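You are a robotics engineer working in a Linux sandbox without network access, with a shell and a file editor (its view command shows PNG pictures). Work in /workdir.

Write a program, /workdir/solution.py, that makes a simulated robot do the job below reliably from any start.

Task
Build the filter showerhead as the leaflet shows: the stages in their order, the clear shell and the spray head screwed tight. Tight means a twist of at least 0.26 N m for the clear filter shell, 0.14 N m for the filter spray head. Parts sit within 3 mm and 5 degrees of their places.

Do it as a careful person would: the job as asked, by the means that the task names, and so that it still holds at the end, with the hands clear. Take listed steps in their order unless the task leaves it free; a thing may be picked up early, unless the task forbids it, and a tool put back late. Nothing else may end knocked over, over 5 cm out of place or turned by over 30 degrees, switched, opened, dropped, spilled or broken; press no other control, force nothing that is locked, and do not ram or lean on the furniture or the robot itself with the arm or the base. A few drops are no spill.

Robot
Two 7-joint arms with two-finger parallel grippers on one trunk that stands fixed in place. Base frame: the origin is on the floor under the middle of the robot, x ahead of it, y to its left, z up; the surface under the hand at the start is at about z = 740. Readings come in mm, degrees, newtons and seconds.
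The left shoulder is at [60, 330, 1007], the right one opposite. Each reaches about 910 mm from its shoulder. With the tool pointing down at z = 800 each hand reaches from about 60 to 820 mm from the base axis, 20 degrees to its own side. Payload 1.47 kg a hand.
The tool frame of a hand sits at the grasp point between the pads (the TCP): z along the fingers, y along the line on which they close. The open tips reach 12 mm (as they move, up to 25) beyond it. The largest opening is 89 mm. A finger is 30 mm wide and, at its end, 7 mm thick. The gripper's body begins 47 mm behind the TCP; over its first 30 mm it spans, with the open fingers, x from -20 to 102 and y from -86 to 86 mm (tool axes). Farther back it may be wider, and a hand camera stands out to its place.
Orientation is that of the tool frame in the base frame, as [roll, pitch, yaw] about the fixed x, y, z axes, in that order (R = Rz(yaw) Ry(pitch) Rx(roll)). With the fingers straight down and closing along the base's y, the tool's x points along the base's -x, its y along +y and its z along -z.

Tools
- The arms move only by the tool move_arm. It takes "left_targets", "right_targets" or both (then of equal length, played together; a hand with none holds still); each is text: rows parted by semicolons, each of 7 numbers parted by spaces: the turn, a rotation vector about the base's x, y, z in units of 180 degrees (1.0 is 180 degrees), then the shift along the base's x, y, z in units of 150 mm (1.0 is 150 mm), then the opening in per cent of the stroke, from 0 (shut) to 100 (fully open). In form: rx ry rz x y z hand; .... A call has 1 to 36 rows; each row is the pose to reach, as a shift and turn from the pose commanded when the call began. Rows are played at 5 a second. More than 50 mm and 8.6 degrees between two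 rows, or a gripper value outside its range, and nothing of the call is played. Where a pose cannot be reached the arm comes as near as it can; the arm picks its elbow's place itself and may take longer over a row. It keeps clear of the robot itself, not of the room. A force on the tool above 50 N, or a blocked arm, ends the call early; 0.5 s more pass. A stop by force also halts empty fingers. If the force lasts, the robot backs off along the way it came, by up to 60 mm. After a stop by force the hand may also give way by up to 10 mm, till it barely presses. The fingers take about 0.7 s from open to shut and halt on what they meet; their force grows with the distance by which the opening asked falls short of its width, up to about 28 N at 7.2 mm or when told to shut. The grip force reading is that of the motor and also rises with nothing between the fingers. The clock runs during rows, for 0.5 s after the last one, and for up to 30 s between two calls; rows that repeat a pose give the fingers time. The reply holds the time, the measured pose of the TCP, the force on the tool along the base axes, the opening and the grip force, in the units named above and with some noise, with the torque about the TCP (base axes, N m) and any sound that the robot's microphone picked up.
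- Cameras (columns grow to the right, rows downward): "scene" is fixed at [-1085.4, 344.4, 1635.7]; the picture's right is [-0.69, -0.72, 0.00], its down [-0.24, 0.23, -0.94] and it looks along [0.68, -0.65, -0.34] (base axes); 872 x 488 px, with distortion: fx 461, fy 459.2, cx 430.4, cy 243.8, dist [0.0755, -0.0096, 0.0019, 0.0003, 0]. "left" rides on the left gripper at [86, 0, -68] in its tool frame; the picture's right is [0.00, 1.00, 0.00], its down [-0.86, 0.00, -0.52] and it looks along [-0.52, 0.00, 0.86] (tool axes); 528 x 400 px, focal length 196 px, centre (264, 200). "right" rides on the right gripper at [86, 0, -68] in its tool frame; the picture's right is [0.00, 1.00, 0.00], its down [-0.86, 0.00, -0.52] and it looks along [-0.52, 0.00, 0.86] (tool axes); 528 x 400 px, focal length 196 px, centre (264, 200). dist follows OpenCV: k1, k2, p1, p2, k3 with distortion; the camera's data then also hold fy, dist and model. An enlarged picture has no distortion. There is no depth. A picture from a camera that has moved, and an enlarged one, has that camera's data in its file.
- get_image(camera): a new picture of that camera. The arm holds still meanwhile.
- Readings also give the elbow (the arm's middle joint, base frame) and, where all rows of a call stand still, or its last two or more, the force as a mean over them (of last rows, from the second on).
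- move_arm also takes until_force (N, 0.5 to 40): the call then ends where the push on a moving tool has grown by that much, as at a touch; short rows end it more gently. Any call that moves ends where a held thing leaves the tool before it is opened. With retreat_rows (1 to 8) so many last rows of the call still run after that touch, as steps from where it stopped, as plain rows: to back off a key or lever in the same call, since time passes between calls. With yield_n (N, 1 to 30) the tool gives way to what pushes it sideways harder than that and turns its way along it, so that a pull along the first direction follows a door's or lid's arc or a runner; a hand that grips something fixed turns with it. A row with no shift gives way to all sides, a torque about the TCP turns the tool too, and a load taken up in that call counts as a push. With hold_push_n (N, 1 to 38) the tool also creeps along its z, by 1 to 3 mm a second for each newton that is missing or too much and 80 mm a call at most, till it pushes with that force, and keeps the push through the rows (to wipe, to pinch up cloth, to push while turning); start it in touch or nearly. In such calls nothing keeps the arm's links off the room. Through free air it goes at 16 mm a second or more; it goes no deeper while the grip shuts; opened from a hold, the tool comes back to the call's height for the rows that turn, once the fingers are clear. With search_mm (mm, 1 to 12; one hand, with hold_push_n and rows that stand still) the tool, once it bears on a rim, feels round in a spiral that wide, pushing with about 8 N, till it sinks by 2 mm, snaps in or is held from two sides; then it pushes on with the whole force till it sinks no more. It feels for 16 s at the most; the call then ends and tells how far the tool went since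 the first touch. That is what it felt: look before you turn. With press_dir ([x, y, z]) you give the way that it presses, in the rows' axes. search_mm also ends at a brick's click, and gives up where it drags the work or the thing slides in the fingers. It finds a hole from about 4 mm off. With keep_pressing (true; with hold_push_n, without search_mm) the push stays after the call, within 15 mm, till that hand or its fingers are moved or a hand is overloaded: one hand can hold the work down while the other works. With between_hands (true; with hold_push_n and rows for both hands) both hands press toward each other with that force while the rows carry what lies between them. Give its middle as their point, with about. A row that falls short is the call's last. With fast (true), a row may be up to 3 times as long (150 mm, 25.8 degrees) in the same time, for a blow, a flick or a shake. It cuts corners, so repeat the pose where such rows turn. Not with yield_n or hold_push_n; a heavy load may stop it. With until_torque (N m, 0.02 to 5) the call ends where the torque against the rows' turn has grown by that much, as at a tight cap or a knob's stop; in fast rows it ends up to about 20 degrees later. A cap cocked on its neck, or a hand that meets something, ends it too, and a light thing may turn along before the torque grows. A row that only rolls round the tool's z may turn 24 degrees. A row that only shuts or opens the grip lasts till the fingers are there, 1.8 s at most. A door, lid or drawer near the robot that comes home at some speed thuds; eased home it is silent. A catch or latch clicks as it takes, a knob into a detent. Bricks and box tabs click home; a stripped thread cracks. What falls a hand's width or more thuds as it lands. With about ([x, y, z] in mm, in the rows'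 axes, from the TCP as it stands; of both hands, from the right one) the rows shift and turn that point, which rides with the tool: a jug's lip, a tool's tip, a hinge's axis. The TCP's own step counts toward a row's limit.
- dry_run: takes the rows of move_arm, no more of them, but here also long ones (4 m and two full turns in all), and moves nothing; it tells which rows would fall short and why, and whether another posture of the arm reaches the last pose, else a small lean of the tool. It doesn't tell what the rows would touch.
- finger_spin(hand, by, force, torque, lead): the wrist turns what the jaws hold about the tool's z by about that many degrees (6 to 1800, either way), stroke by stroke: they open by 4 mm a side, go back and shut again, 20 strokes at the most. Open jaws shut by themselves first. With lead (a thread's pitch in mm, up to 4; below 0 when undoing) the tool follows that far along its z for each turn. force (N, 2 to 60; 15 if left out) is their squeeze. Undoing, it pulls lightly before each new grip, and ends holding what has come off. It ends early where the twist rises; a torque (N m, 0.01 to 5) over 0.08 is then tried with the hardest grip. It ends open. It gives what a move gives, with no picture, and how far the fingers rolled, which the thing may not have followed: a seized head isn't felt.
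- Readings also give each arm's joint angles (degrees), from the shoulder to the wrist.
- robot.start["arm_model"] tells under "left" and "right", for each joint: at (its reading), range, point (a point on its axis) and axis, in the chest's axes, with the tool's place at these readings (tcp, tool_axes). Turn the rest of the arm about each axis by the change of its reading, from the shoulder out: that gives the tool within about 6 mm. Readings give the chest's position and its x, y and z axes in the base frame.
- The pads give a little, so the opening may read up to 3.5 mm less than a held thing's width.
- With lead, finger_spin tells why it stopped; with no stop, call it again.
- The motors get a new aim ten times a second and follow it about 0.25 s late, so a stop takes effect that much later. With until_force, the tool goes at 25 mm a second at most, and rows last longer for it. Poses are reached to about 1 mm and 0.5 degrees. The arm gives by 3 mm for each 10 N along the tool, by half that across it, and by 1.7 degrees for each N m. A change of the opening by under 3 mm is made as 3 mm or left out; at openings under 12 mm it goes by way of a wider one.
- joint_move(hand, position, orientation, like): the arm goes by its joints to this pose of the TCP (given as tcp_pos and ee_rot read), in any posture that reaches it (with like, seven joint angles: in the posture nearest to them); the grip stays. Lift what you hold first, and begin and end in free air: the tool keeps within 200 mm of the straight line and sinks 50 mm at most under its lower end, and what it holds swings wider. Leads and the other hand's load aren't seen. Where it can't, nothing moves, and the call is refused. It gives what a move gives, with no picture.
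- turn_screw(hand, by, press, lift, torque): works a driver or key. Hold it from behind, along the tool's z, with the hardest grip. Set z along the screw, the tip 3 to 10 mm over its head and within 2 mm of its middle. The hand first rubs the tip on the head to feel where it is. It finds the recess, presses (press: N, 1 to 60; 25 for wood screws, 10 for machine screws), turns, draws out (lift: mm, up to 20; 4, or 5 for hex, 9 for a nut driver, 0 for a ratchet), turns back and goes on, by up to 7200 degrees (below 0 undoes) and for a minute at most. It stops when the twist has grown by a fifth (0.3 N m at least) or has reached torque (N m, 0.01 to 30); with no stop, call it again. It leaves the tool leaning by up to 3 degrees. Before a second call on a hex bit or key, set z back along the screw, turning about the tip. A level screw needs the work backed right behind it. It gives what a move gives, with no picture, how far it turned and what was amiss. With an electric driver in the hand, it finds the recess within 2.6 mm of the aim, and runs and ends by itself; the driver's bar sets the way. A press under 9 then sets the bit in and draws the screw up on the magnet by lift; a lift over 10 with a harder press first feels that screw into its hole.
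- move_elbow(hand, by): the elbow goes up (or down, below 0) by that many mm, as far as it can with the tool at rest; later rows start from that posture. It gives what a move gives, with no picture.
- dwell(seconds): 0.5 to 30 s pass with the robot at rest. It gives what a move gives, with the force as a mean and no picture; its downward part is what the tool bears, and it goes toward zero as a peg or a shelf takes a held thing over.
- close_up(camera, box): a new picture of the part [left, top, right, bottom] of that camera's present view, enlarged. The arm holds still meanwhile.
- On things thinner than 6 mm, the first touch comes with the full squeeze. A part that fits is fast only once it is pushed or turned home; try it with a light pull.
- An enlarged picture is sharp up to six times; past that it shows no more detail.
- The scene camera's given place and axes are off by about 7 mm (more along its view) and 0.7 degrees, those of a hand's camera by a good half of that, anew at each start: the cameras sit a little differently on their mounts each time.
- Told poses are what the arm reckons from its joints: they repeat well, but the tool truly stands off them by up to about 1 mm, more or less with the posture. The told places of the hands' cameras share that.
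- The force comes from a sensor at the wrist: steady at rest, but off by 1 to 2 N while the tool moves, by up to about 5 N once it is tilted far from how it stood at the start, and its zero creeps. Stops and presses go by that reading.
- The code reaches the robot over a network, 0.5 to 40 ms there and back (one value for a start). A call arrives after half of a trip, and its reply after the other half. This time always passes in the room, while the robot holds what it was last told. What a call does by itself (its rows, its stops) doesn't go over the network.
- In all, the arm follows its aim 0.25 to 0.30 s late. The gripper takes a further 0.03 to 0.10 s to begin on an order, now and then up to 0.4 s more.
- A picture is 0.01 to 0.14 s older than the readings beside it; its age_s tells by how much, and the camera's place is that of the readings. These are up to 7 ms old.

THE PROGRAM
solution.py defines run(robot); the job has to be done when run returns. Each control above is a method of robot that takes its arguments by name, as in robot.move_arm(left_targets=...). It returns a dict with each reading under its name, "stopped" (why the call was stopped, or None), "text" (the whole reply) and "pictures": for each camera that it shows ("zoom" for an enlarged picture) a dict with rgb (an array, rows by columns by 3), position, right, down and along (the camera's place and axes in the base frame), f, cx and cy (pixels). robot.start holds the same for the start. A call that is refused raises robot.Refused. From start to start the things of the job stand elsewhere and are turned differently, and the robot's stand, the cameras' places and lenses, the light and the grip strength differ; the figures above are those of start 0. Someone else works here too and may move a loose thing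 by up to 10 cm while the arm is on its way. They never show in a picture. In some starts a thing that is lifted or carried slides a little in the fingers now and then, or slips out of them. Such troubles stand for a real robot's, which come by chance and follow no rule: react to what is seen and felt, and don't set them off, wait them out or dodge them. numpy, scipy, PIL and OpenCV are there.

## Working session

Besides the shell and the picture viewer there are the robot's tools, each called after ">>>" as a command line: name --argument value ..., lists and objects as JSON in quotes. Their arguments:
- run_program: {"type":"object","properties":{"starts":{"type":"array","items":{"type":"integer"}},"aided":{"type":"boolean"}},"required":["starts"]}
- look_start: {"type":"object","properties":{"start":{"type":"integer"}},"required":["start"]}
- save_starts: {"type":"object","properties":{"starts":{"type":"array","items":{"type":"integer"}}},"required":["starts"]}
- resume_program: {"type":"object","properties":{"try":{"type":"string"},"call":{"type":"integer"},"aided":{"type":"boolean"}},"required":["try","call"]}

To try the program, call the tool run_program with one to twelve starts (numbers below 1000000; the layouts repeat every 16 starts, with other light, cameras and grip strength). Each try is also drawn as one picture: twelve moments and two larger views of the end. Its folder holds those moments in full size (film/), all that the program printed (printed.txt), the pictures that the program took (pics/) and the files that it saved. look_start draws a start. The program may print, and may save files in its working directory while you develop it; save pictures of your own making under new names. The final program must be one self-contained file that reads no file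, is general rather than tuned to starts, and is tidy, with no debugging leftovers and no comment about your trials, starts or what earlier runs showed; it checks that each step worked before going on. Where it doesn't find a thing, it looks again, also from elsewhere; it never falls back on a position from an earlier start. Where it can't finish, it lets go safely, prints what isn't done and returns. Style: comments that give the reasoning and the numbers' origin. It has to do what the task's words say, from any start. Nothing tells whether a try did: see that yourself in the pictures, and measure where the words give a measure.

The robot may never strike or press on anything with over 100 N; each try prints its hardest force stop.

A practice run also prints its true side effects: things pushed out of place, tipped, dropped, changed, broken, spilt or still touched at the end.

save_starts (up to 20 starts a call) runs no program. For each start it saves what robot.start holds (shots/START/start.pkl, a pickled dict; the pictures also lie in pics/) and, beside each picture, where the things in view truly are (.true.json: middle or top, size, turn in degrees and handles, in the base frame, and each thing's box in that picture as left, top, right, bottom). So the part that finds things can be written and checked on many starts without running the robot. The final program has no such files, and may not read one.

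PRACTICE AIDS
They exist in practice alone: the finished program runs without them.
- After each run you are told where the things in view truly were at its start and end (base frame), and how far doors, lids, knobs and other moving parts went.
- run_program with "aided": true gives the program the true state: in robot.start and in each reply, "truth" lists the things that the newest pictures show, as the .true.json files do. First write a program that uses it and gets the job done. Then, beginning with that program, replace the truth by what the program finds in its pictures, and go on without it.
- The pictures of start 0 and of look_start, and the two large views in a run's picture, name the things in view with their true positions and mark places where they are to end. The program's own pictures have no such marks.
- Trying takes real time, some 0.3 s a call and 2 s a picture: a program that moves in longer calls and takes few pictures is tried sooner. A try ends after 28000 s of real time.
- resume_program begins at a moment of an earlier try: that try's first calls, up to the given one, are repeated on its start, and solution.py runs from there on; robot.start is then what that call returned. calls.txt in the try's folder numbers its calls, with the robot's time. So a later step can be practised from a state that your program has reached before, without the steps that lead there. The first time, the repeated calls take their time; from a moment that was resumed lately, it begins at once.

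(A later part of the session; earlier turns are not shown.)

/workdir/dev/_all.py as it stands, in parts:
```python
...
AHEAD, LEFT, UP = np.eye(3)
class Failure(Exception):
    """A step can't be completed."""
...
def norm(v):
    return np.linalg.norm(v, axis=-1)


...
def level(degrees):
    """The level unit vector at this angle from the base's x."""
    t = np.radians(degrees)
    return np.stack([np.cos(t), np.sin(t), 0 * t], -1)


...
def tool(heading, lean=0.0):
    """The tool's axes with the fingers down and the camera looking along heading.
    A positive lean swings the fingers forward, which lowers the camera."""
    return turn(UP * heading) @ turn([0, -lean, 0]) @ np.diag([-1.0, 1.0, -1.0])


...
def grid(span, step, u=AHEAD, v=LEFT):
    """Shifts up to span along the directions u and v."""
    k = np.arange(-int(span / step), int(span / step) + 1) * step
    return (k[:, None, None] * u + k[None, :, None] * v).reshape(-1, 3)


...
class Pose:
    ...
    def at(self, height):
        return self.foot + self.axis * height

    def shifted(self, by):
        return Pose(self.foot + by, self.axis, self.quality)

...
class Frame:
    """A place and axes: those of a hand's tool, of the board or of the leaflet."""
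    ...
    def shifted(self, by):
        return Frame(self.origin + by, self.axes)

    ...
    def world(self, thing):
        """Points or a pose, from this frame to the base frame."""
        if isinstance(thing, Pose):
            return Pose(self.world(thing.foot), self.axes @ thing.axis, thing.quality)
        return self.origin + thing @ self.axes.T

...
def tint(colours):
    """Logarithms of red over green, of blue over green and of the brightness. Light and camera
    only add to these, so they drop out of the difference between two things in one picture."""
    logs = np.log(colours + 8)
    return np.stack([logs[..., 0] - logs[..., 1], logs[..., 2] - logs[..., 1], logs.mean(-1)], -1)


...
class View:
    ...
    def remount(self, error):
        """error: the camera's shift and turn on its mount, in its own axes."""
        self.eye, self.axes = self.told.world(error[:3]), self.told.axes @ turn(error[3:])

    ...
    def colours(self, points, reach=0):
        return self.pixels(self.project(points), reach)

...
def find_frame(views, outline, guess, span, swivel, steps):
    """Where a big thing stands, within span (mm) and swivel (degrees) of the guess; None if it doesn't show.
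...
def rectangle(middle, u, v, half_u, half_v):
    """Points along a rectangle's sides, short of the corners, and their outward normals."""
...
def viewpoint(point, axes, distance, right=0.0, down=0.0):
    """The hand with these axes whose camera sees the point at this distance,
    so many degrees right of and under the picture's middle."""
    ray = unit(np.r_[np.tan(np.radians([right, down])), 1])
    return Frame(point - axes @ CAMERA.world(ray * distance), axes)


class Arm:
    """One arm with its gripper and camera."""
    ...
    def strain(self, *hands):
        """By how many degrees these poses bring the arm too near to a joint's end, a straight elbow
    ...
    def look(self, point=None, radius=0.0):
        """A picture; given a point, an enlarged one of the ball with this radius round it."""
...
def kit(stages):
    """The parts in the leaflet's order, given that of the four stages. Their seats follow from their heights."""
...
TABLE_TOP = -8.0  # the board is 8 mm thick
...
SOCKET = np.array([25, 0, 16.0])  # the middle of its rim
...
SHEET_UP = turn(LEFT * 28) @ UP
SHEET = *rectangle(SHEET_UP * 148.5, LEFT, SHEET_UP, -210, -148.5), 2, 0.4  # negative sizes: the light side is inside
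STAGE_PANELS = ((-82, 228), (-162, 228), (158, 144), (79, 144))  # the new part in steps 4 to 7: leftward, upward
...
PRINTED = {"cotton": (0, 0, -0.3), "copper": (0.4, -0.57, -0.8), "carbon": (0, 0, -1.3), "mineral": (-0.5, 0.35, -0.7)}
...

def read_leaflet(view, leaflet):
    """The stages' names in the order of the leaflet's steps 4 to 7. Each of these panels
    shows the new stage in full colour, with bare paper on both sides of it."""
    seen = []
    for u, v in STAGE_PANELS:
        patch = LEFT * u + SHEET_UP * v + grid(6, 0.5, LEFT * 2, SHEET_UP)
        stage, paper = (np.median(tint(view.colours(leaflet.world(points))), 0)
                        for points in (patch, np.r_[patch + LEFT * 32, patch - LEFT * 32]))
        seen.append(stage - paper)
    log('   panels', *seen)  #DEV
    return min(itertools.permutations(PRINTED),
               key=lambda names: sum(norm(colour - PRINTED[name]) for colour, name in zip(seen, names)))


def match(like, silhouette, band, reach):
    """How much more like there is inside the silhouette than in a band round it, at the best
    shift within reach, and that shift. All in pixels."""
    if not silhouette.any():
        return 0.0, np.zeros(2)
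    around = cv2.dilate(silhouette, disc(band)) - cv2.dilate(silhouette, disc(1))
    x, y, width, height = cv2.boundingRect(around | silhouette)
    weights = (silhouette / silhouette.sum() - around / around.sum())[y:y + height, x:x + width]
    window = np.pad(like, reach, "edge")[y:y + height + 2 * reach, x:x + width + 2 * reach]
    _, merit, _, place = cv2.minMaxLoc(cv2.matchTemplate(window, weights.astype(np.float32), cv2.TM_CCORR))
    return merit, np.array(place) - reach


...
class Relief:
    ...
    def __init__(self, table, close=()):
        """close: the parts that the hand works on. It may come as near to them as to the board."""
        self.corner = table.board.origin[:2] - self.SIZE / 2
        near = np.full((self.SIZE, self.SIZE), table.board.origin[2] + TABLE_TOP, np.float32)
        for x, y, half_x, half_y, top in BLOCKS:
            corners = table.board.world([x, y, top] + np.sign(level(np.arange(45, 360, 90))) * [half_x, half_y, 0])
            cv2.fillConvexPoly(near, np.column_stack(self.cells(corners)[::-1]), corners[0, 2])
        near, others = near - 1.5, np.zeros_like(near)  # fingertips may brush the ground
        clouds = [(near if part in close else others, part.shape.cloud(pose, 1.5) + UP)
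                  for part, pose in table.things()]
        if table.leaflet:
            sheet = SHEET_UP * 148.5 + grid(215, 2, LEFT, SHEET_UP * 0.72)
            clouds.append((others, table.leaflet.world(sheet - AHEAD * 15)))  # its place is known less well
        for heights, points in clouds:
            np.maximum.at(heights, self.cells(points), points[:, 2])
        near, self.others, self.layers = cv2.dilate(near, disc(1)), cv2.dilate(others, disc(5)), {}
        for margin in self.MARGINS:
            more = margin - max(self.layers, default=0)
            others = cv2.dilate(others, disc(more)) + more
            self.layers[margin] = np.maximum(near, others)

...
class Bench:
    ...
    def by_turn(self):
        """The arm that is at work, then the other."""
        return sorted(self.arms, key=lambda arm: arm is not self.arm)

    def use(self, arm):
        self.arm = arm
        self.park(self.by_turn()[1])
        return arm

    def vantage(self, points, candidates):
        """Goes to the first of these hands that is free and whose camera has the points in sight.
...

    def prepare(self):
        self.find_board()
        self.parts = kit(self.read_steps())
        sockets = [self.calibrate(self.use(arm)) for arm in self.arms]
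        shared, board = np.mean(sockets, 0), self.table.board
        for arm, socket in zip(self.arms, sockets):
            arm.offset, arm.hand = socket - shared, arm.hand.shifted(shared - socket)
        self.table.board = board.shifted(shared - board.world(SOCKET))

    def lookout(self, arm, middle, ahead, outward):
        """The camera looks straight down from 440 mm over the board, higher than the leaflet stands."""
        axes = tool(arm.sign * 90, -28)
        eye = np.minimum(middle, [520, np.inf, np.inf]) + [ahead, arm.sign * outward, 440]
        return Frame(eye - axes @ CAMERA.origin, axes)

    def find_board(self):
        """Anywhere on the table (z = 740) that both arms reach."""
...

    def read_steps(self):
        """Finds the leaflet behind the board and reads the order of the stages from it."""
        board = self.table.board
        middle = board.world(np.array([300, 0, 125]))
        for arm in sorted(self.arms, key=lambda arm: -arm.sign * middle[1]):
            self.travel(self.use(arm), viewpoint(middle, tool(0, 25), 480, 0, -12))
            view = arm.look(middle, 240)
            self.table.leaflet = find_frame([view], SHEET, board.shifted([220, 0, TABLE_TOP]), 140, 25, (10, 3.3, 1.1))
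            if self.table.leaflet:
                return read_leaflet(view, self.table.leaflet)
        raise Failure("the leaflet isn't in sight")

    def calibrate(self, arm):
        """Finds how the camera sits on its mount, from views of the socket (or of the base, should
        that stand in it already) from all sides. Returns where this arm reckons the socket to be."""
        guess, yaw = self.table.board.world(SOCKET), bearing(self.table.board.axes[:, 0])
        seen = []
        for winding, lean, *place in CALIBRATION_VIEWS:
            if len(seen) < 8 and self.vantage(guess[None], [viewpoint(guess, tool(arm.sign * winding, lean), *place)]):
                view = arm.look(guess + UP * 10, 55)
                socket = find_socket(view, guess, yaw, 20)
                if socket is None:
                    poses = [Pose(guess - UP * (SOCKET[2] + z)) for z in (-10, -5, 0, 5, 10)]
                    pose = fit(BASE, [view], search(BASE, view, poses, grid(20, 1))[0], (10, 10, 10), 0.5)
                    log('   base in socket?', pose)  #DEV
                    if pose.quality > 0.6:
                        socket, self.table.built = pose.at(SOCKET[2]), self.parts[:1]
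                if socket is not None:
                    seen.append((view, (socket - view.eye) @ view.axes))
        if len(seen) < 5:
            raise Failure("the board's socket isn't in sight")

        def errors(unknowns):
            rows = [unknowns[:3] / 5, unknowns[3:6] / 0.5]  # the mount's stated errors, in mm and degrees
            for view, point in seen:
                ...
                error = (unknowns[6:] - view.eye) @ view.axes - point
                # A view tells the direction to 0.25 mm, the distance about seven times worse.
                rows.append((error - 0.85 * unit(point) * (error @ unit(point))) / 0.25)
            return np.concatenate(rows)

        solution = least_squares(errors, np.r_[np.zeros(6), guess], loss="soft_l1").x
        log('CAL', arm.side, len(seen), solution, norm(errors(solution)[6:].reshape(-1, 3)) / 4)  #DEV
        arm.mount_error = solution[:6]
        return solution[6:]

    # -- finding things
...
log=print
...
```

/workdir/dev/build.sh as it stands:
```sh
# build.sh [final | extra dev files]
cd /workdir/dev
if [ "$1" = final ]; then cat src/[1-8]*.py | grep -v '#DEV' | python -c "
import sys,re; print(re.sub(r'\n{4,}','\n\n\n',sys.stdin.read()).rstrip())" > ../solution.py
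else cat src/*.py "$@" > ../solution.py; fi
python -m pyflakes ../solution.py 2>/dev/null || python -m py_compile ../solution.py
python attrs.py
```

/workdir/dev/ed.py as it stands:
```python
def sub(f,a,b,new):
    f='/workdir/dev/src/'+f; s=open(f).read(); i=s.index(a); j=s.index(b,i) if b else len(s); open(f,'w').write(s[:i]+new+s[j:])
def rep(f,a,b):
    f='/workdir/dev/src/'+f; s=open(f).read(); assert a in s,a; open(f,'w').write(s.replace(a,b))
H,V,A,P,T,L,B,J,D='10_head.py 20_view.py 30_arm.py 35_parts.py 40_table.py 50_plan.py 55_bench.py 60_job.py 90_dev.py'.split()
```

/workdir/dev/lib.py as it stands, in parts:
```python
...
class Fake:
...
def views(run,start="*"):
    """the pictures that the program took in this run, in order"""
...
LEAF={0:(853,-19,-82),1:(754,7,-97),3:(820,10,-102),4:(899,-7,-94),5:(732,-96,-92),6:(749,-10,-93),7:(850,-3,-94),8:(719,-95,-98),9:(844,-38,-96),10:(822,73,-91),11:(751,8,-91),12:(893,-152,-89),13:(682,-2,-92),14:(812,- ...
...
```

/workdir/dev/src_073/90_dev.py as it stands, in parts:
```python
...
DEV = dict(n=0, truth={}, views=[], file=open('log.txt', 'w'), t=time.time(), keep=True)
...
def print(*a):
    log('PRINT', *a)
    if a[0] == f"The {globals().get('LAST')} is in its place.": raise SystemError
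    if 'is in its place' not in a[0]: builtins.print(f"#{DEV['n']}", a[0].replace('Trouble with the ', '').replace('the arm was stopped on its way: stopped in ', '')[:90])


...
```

View /workdir/dev/a.png

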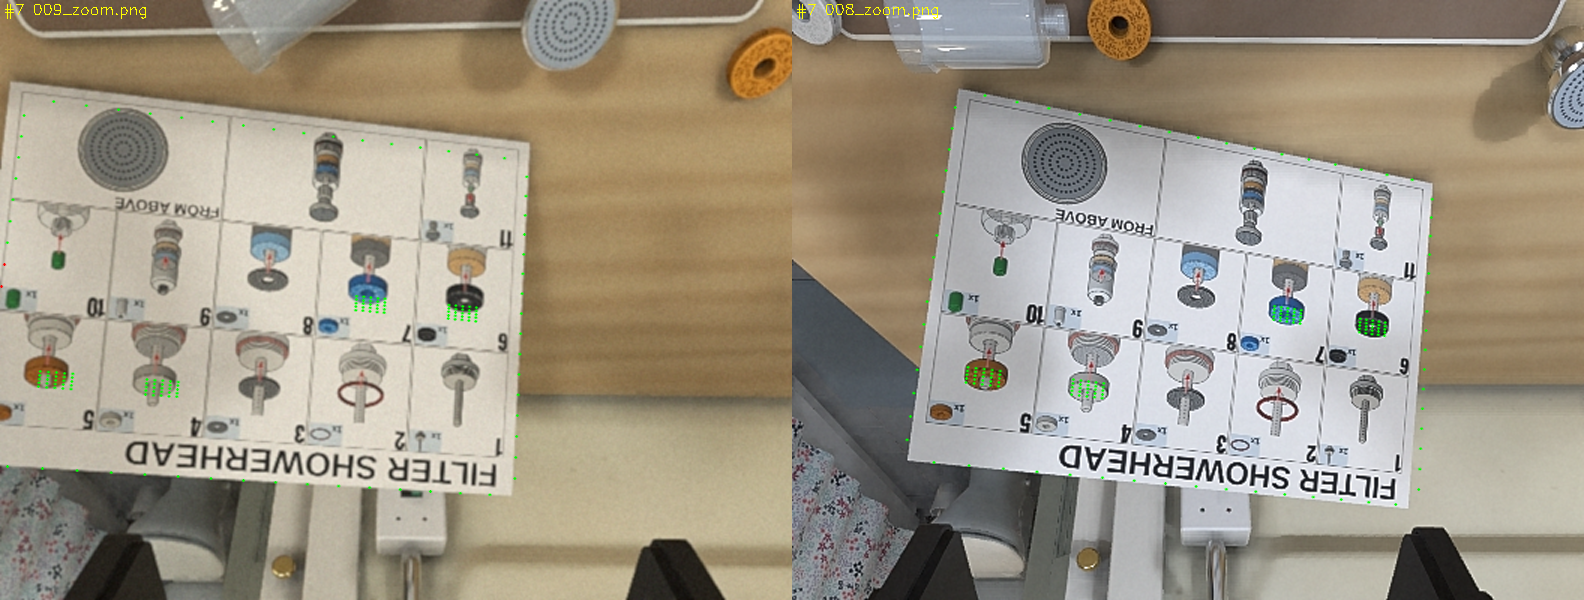

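```bash
cd /workdir/dev; cat > /tmp/e.py <<'E'
from ed import *
sub(T,'def read_leaflet(','def match(','''def read_leaflet(view, leaflet):
    """The stages' names in the order of the leaflet's steps 4 to 7; None if they don't all show clearly.
    Each of these panels shows the new stage in full colour, with bare paper on both sides of it."""
    misfits = []
    for u, v in STAGE_PANELS:
        patches = LEFT * u + SHEET_UP * v + grid(6, 1, LEFT * 2, SHEET_UP) + grid(9, 3, LEFT, SHEET_UP)[:, None]
        stage, paper = (np.median(tint(view.colours(leaflet.world(points))), 1)
                        for points in (patches, np.hstack([patches + LEFT * 32, patches - LEFT * 32])))
        misfits.append({name: norm(stage - paper - colour).min() for name, colour in PRINTED.items()})
    worst, order = min((max(panel[name] for panel, name in zip(misfits, order)), order)
                       for order in itertools.permutations(PRINTED))
    log('   panels', round(worst, 2), order, *[np.array([*m.values()]) for m in misfits])  #DEV
    return order if worst < 0.3 else None  # a third of the least difference between two of the colours


''')
sub(B,'    def prepare(','    def lookout(','''    def prepare(self):
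        self.find_board()
        table = self.table
        next(self.leaflet_views())  # for now only so that the arms keep clear of it
        sockets, filled = zip(*(self.calibrate(self.use(arm)) for arm in self.arms))
        shared = np.mean(sockets, 0)
        for arm, socket in zip(self.arms, sockets):
            arm.offset, arm.hand = socket - shared, arm.hand.shifted(shared - socket)
        table.board = table.board.shifted(shared - table.board.world(SOCKET))
        readings = (read_leaflet(view, table.leaflet) for view in self.leaflet_views())
        self.parts = kit(next(order for order in readings if order))
        if any(filled):
            table.built = self.parts[:1]

''')
sub(B,'    def read_steps(','    def calibrate(','''    def leaflet_views(self):
        """Pictures of the leaflet behind the board, from one place after another.
        Each is aimed at where the last one showed it."""
        table = self.table
        for distance, arm in itertools.product((480, 430, 530), self.by_turn()):
            guess = table.leaflet or table.board.shifted([220, 0, TABLE_TOP])
            middle = guess.world(SHEET_MIDDLE)
            self.use(arm)
            if self.vantage(middle[None], [viewpoint(middle, tool(0, 25), distance, 0, -12)]):
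                view = arm.look(middle, 240 if table.leaflet else 300)
                leaflet = find_frame([view], SHEET, guess, 140, 25, (10, 3.3, 1.1))
                if leaflet:
                    table.leaflet = leaflet
                    yield view
        raise Failure("the leaflet can't be read")

''')
rep(B,'''from all sides. Returns where this arm reckons the socket to be."""''','''from all sides. Returns where this arm reckons the socket to be,
        and whether the base is in it."""''')
rep(B,'''        seen = []
        for winding, lean''','''        seen, filled = [], 0
        for winding, lean''')
rep(B,"socket, self.table.built = pose.at(SOCKET[2]), self.parts[:1]","socket, filled = pose.at(SOCKET[2]), filled + 1")
rep(B,"        return solution[6:]\n","        return solution[6:], filled > len(seen) / 2\n")
rep(T,"SHEET = *rectangle(SHEET_UP * 148.5,","SHEET_MIDDLE = SHEET_UP * 148.5\nSHEET = *rectangle(SHEET_MIDDLE,")
rep(L,"sheet = SHEET_UP * 148.5 +","sheet = SHEET_MIDDLE +")
E
PYTHONPATH=. python /tmp/e.py; sh build.sh; cat > t42.py <<'E'
from lib import *
for s in range(200,212):
    V=views(73,s); v=[v for v in V if v.n==7][0]; L=Frame(*V[5].info['leaflet']); late=[w for w in V if w.side==v.side][-1]
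    v.remount(late.info['mount']); B=Frame(*late.info['board'])
    t=LEAF.get(s%16); print(s, L.origin, t and np.array(t[:2])-96.5*level(t[2]+90)[:2], t and t[2]+90)
    F=find_frame([v],SHEET,L.shifted(UP*(B.origin[2]-748)),140,25,(10,3.3,1.1)); read_leaflet(v,F)
    arms=[Arm(Fake(s%16),a) for a in ('left','right')]
    print('   strain',[round(a.strain(viewpoint(G.world(SHEET_MIDDLE),tool(0,25),d,0,-12)),0).__float__() for G in (B.shifted([220,0,-8]),F) for a in arms for d in (480,430,530)])
E
OMP_NUM_THREADS=1 python t42.py; grep -h "base in socket" ../runs/073*/log.txt | sed 's/.*q//' | sort | tr '\n' ' '; grep -h CAL ../runs/073_start200/log.txt
```

```text
unknown attrs: []
unused: [] []
200 [623.4 -82.2 740. ] [623.44 -81.57] -8
   frame [625.7  -83.3  740.71] -7.64 64 0.69
   panels 0.04 ('cotton', 'copper', 'carbon', 'mineral') [0.02 0.79 0.93 0.71] [0.08 0.03 0.66 0.74] [0.04 0.7  0.01 0.61] [0.17 0.92 0.66 0.04]
   strain [0.0, 0.0, 0.0, 0.0, 0.0, 0.0, 0.0, 0.0, 0.0, 0.0, 0.0, 0.0]
201 [764.3 -21.1 740. ] [748.03 -27.91] -6
   frame [767.5  -23.3  739.89] -6.63 57 0.58
   panels 0.17 ('cotton', 'copper', 'carbon', 'mineral') [0.03 0.8  0.94 0.72] [0.08 0.02 0.7  0.8 ] [0.03 0.71 0.06 0.6 ] [0.13 0.98 0.92 0.17]
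   strain [4.0, 5.0, 3.0, 0.0, 0.0, 0.0, 0.0, 1.0, 0.0, 4.0, 5.0, 3.0]
202 [723.4  76.7 740. ] [725.51  74.68] -1
   frame [726.8   73.4  739.57] -0.52 64 0.7
   panels 0.03 ('cotton', 'copper', 'carbon', 'mineral') [0.01 0.8  0.93 0.71] [0.07 0.01 0.72 0.79] [0.01 0.7  0.02 0.61] [0.1  0.91 0.63 0.03]
   strain [2.0, 3.0, 1.0, 0.0, 0.0, 0.0, 4.0, 5.0, 3.0, 0.0, 0.0, 0.0]
203 [656.7   1.1 740. ] [654.51   9.68] -1
   frame [655.6    7.8  739.44] -0.35 64 0.7
   panels 0.04 ('cotton', 'copper', 'carbon', 'mineral') [0.02 0.79 0.92 0.71] [0.07 0.01 0.67 0.79] [0.02 0.7  0.02 0.6 ] [0.07 0.89 0.62 0.04]
   strain [0.0, 0.0, 0.0, 0.0, 0.0, 0.0, 0.0, 0.0, 0.0, 0.0, 0.0, 0.0]
204 [ 800.  -156.6  740. ] [ 796.51 -153.68] 1
   frame [ 798.9  -154.4   740.43] 0.87 62 0.71
   panels 0.05 ('cotton', 'copper', 'carbon', 'mineral') [0.01 0.79 0.91 0.7 ] [0.08 0.01 0.67 0.76] [0.04 0.71 0.05 0.6 ] [0.08 0.93 0.67 0.01]
   strain [inf, inf, inf, 9.0, 10.0, 8.0, inf, inf, inf, 17.0, 18.0, 16.0]
205 [595.6   5.5 740. ] [585.56   1.37] -2
   frame [586.7   1.  739.8] -1.39 64 0.67
   panels 0.03 ('cotton', 'copper', 'carbon', 'mineral') [0.02 0.79 0.91 0.7 ] [0.06 0.03 0.63 0.77] [0.03 0.7  0.02 0.61] [0.11 0.93 0.61 0.03]
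   strain [0.0, 0.0, 0.0, 0.0, 0.0, 0.0, 0.0, 0.0, 0.0, 0.0, 0.0, 0.0]
206 [ 718.9 -121.1  740. ] [ 716.44 -120.43] 8
   frame [ 720.   -122.2   739.36] 7.95 64 0.62
   panels 0.03 ('cotton', 'copper', 'carbon', 'mineral') [0.02 0.8  0.93 0.71] [0.08 0.02 0.68 0.77] [0.02 0.7  0.02 0.62] [0.1  0.89 0.66 0.03]
   strain [0.0, 0.0, 0.0, 0.0, 1.0, 0.0, inf, 17.0, inf, 8.0, 9.0, 7.0]
207 [587.8   2.2 740. ] [599.03   2.91] 6
   frame [601.2    3.3  739.72] 5.9 64 0.73
   panels 0.03 ('cotton', 'copper', 'carbon', 'mineral') [0.01 0.82 0.95 0.72] [0.06 0.01 0.64 0.77] [0.01 0.71 0.03 0.6 ] [0.11 0.96 0.67 0.02]
   strain [0.0, 0.0, 0.0, 0.0, 0.0, 0.0, 0.0, 0.0, 0.0, 0.0, 0.0, 0.0]
208 [767.8 -31.1 740. ] [757.44 -32.43] 8
   frame [760.   -34.4  739.34] 8.3 64 0.72
   panels 0.03 ('cotton', 'copper', 'carbon', 'mineral') [0.01 0.81 0.95 0.72] [0.09 0.02 0.7  0.81] [0.01 0.7  0.03 0.61] [0.12 0.94 0.74 0.03]
   strain [inf, inf, inf, 8.0, 9.0, 7.0, 0.0, 1.0, 0.0, 3.0, 4.0, 1.0]
209 [667.8  16.6 740. ] [658.22  18.76] -7
   frame [661.2   16.6  738.96] -5.9 64 0.66
   panels 0.03 ('cotton', 'copper', 'carbon', 'mineral') [0.01 0.83 0.97 0.72] [0.07 0.01 0.7  0.75] [0.12 0.7  0.02 0.61] [0.15 0.82 0.54 0.03]
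   strain [0.0, 0.0, 0.0, 0.0, 0.0, 0.0, 0.0, 0.0, 0.0, 0.0, 0.0, 0.0]
210 [ 773.4 -171.1  740. ] None None
   frame [ 766.8  -174.4   739.65] -8.3 64 0.69
   panels 0.02 ('cotton', 'copper', 'carbon', 'mineral') [0.01 0.83 0.97 0.73] [0.06 0.01 0.64 0.76] [0.02 0.7  0.02 0.61] [0.1  0.92 0.67 0.02]
   strain [inf, inf, inf, 14.0, 14.0, 13.0, inf, inf, inf, inf, inf, inf]
211 [732.2  32.2 740. ] [725.61  30.06] -12
   frame [727.8   30.   740.26] -11.81 64 0.69
   panels 0.04 ('cotton', 'copper', 'carbon', 'mineral') [0.01 0.84 0.99 0.73] [0.05 0.02 0.65 0.78] [0.07 0.71 0.04 0.6 ] [0.15 0.98 0.69 0.02]
   strain [0.0, 0.0, 0.0, 0.0, 0.0, 0.0, 0.0, 0.0, 0.0, 0.0, 0.0, 0.0]
0.16 0.52 0.65 0.73 0.75 0.76 0.77 0.78 0.81 0.87 0.88 0.88 0.90 0.91 0.91 0.93 0.93 0.95 #24 CAL left 8 [ -3.47   1.81  -0.38   0.01   0.16  -0.31 419.12 -40.32 764.66] [0.18 0.14 0.06 0.05 0.1  0.05 0.11 0.04]
#44 CAL right 8 [ -1.02   0.19   0.03  -0.27  -0.13   0.26 419.09 -40.66 764.76] [0.16 0.27 0.08 0.1  0.11 0.26 0.21 0.28]
```

```bash
cd /workdir; ls dev dev/src; wc -l dev/src/*
```

```text
dev:
_all.py
_res.py
a.png
attrs.py
b.png
build.sh
cams.py
ed.py
exp.sh
exp1.py
exp10.py
exp11.py
exp12.py
exp13.py
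exp14.py
exp2.py
exp3.py
exp4.py
exp5.py
exp6.py
exp7.py
exp8.py
exp9.py
expc.py
fit0.py
frames.pkl
k.sh
l.sh
lg.sh
lib.py
lib0.py
lq.sh
m_left.png
m_right.png
m_scene.png
mo.py
mont.py
mounts.pkl
o1
o2
resume.py
src
src_054
src_063
src_073
src_exp
starts.pkl
t1.py
t10.py
t11.py
t12.py
t13.py
t14.py
t15.py
t16.py
t17.py
t18.py
t19.py
t2.py
t20.py
t21.py
t22.py
t23.py
t24.py
t25.py
t26.py
t27.py
t28.py
t29.py
t3.py
t30.py
t31.py
t32.py
t33.py
t34.py
t35.py
t36.py
t37.py
t38.py
t39.py
t4.py
t40.py
t41.py
t42.py
t5.py
t6.py
t7.py
t8.py
t9.py
tr.sh
util.py
x0.py
x1.py
x2.py
x3.py
x4.py
x5.py
x6.py
x7.py
x8.py

dev/src:
10_head.py
20_view.py
30_arm.py
35_parts.py
40_table.py
50_plan.py
55_bench.py
60_job.py
90_dev.py
   159 dev/src/10_head.py
   414 dev/src/20_view.py
   258 dev/src/30_arm.py
   100 dev/src/35_parts.py
   219 dev/src/40_table.py
   164 dev/src/50_plan.py
   319 dev/src/55_bench.py
   334 dev/src/60_job.py
    76 dev/src/90_dev.py
  2043 total
```

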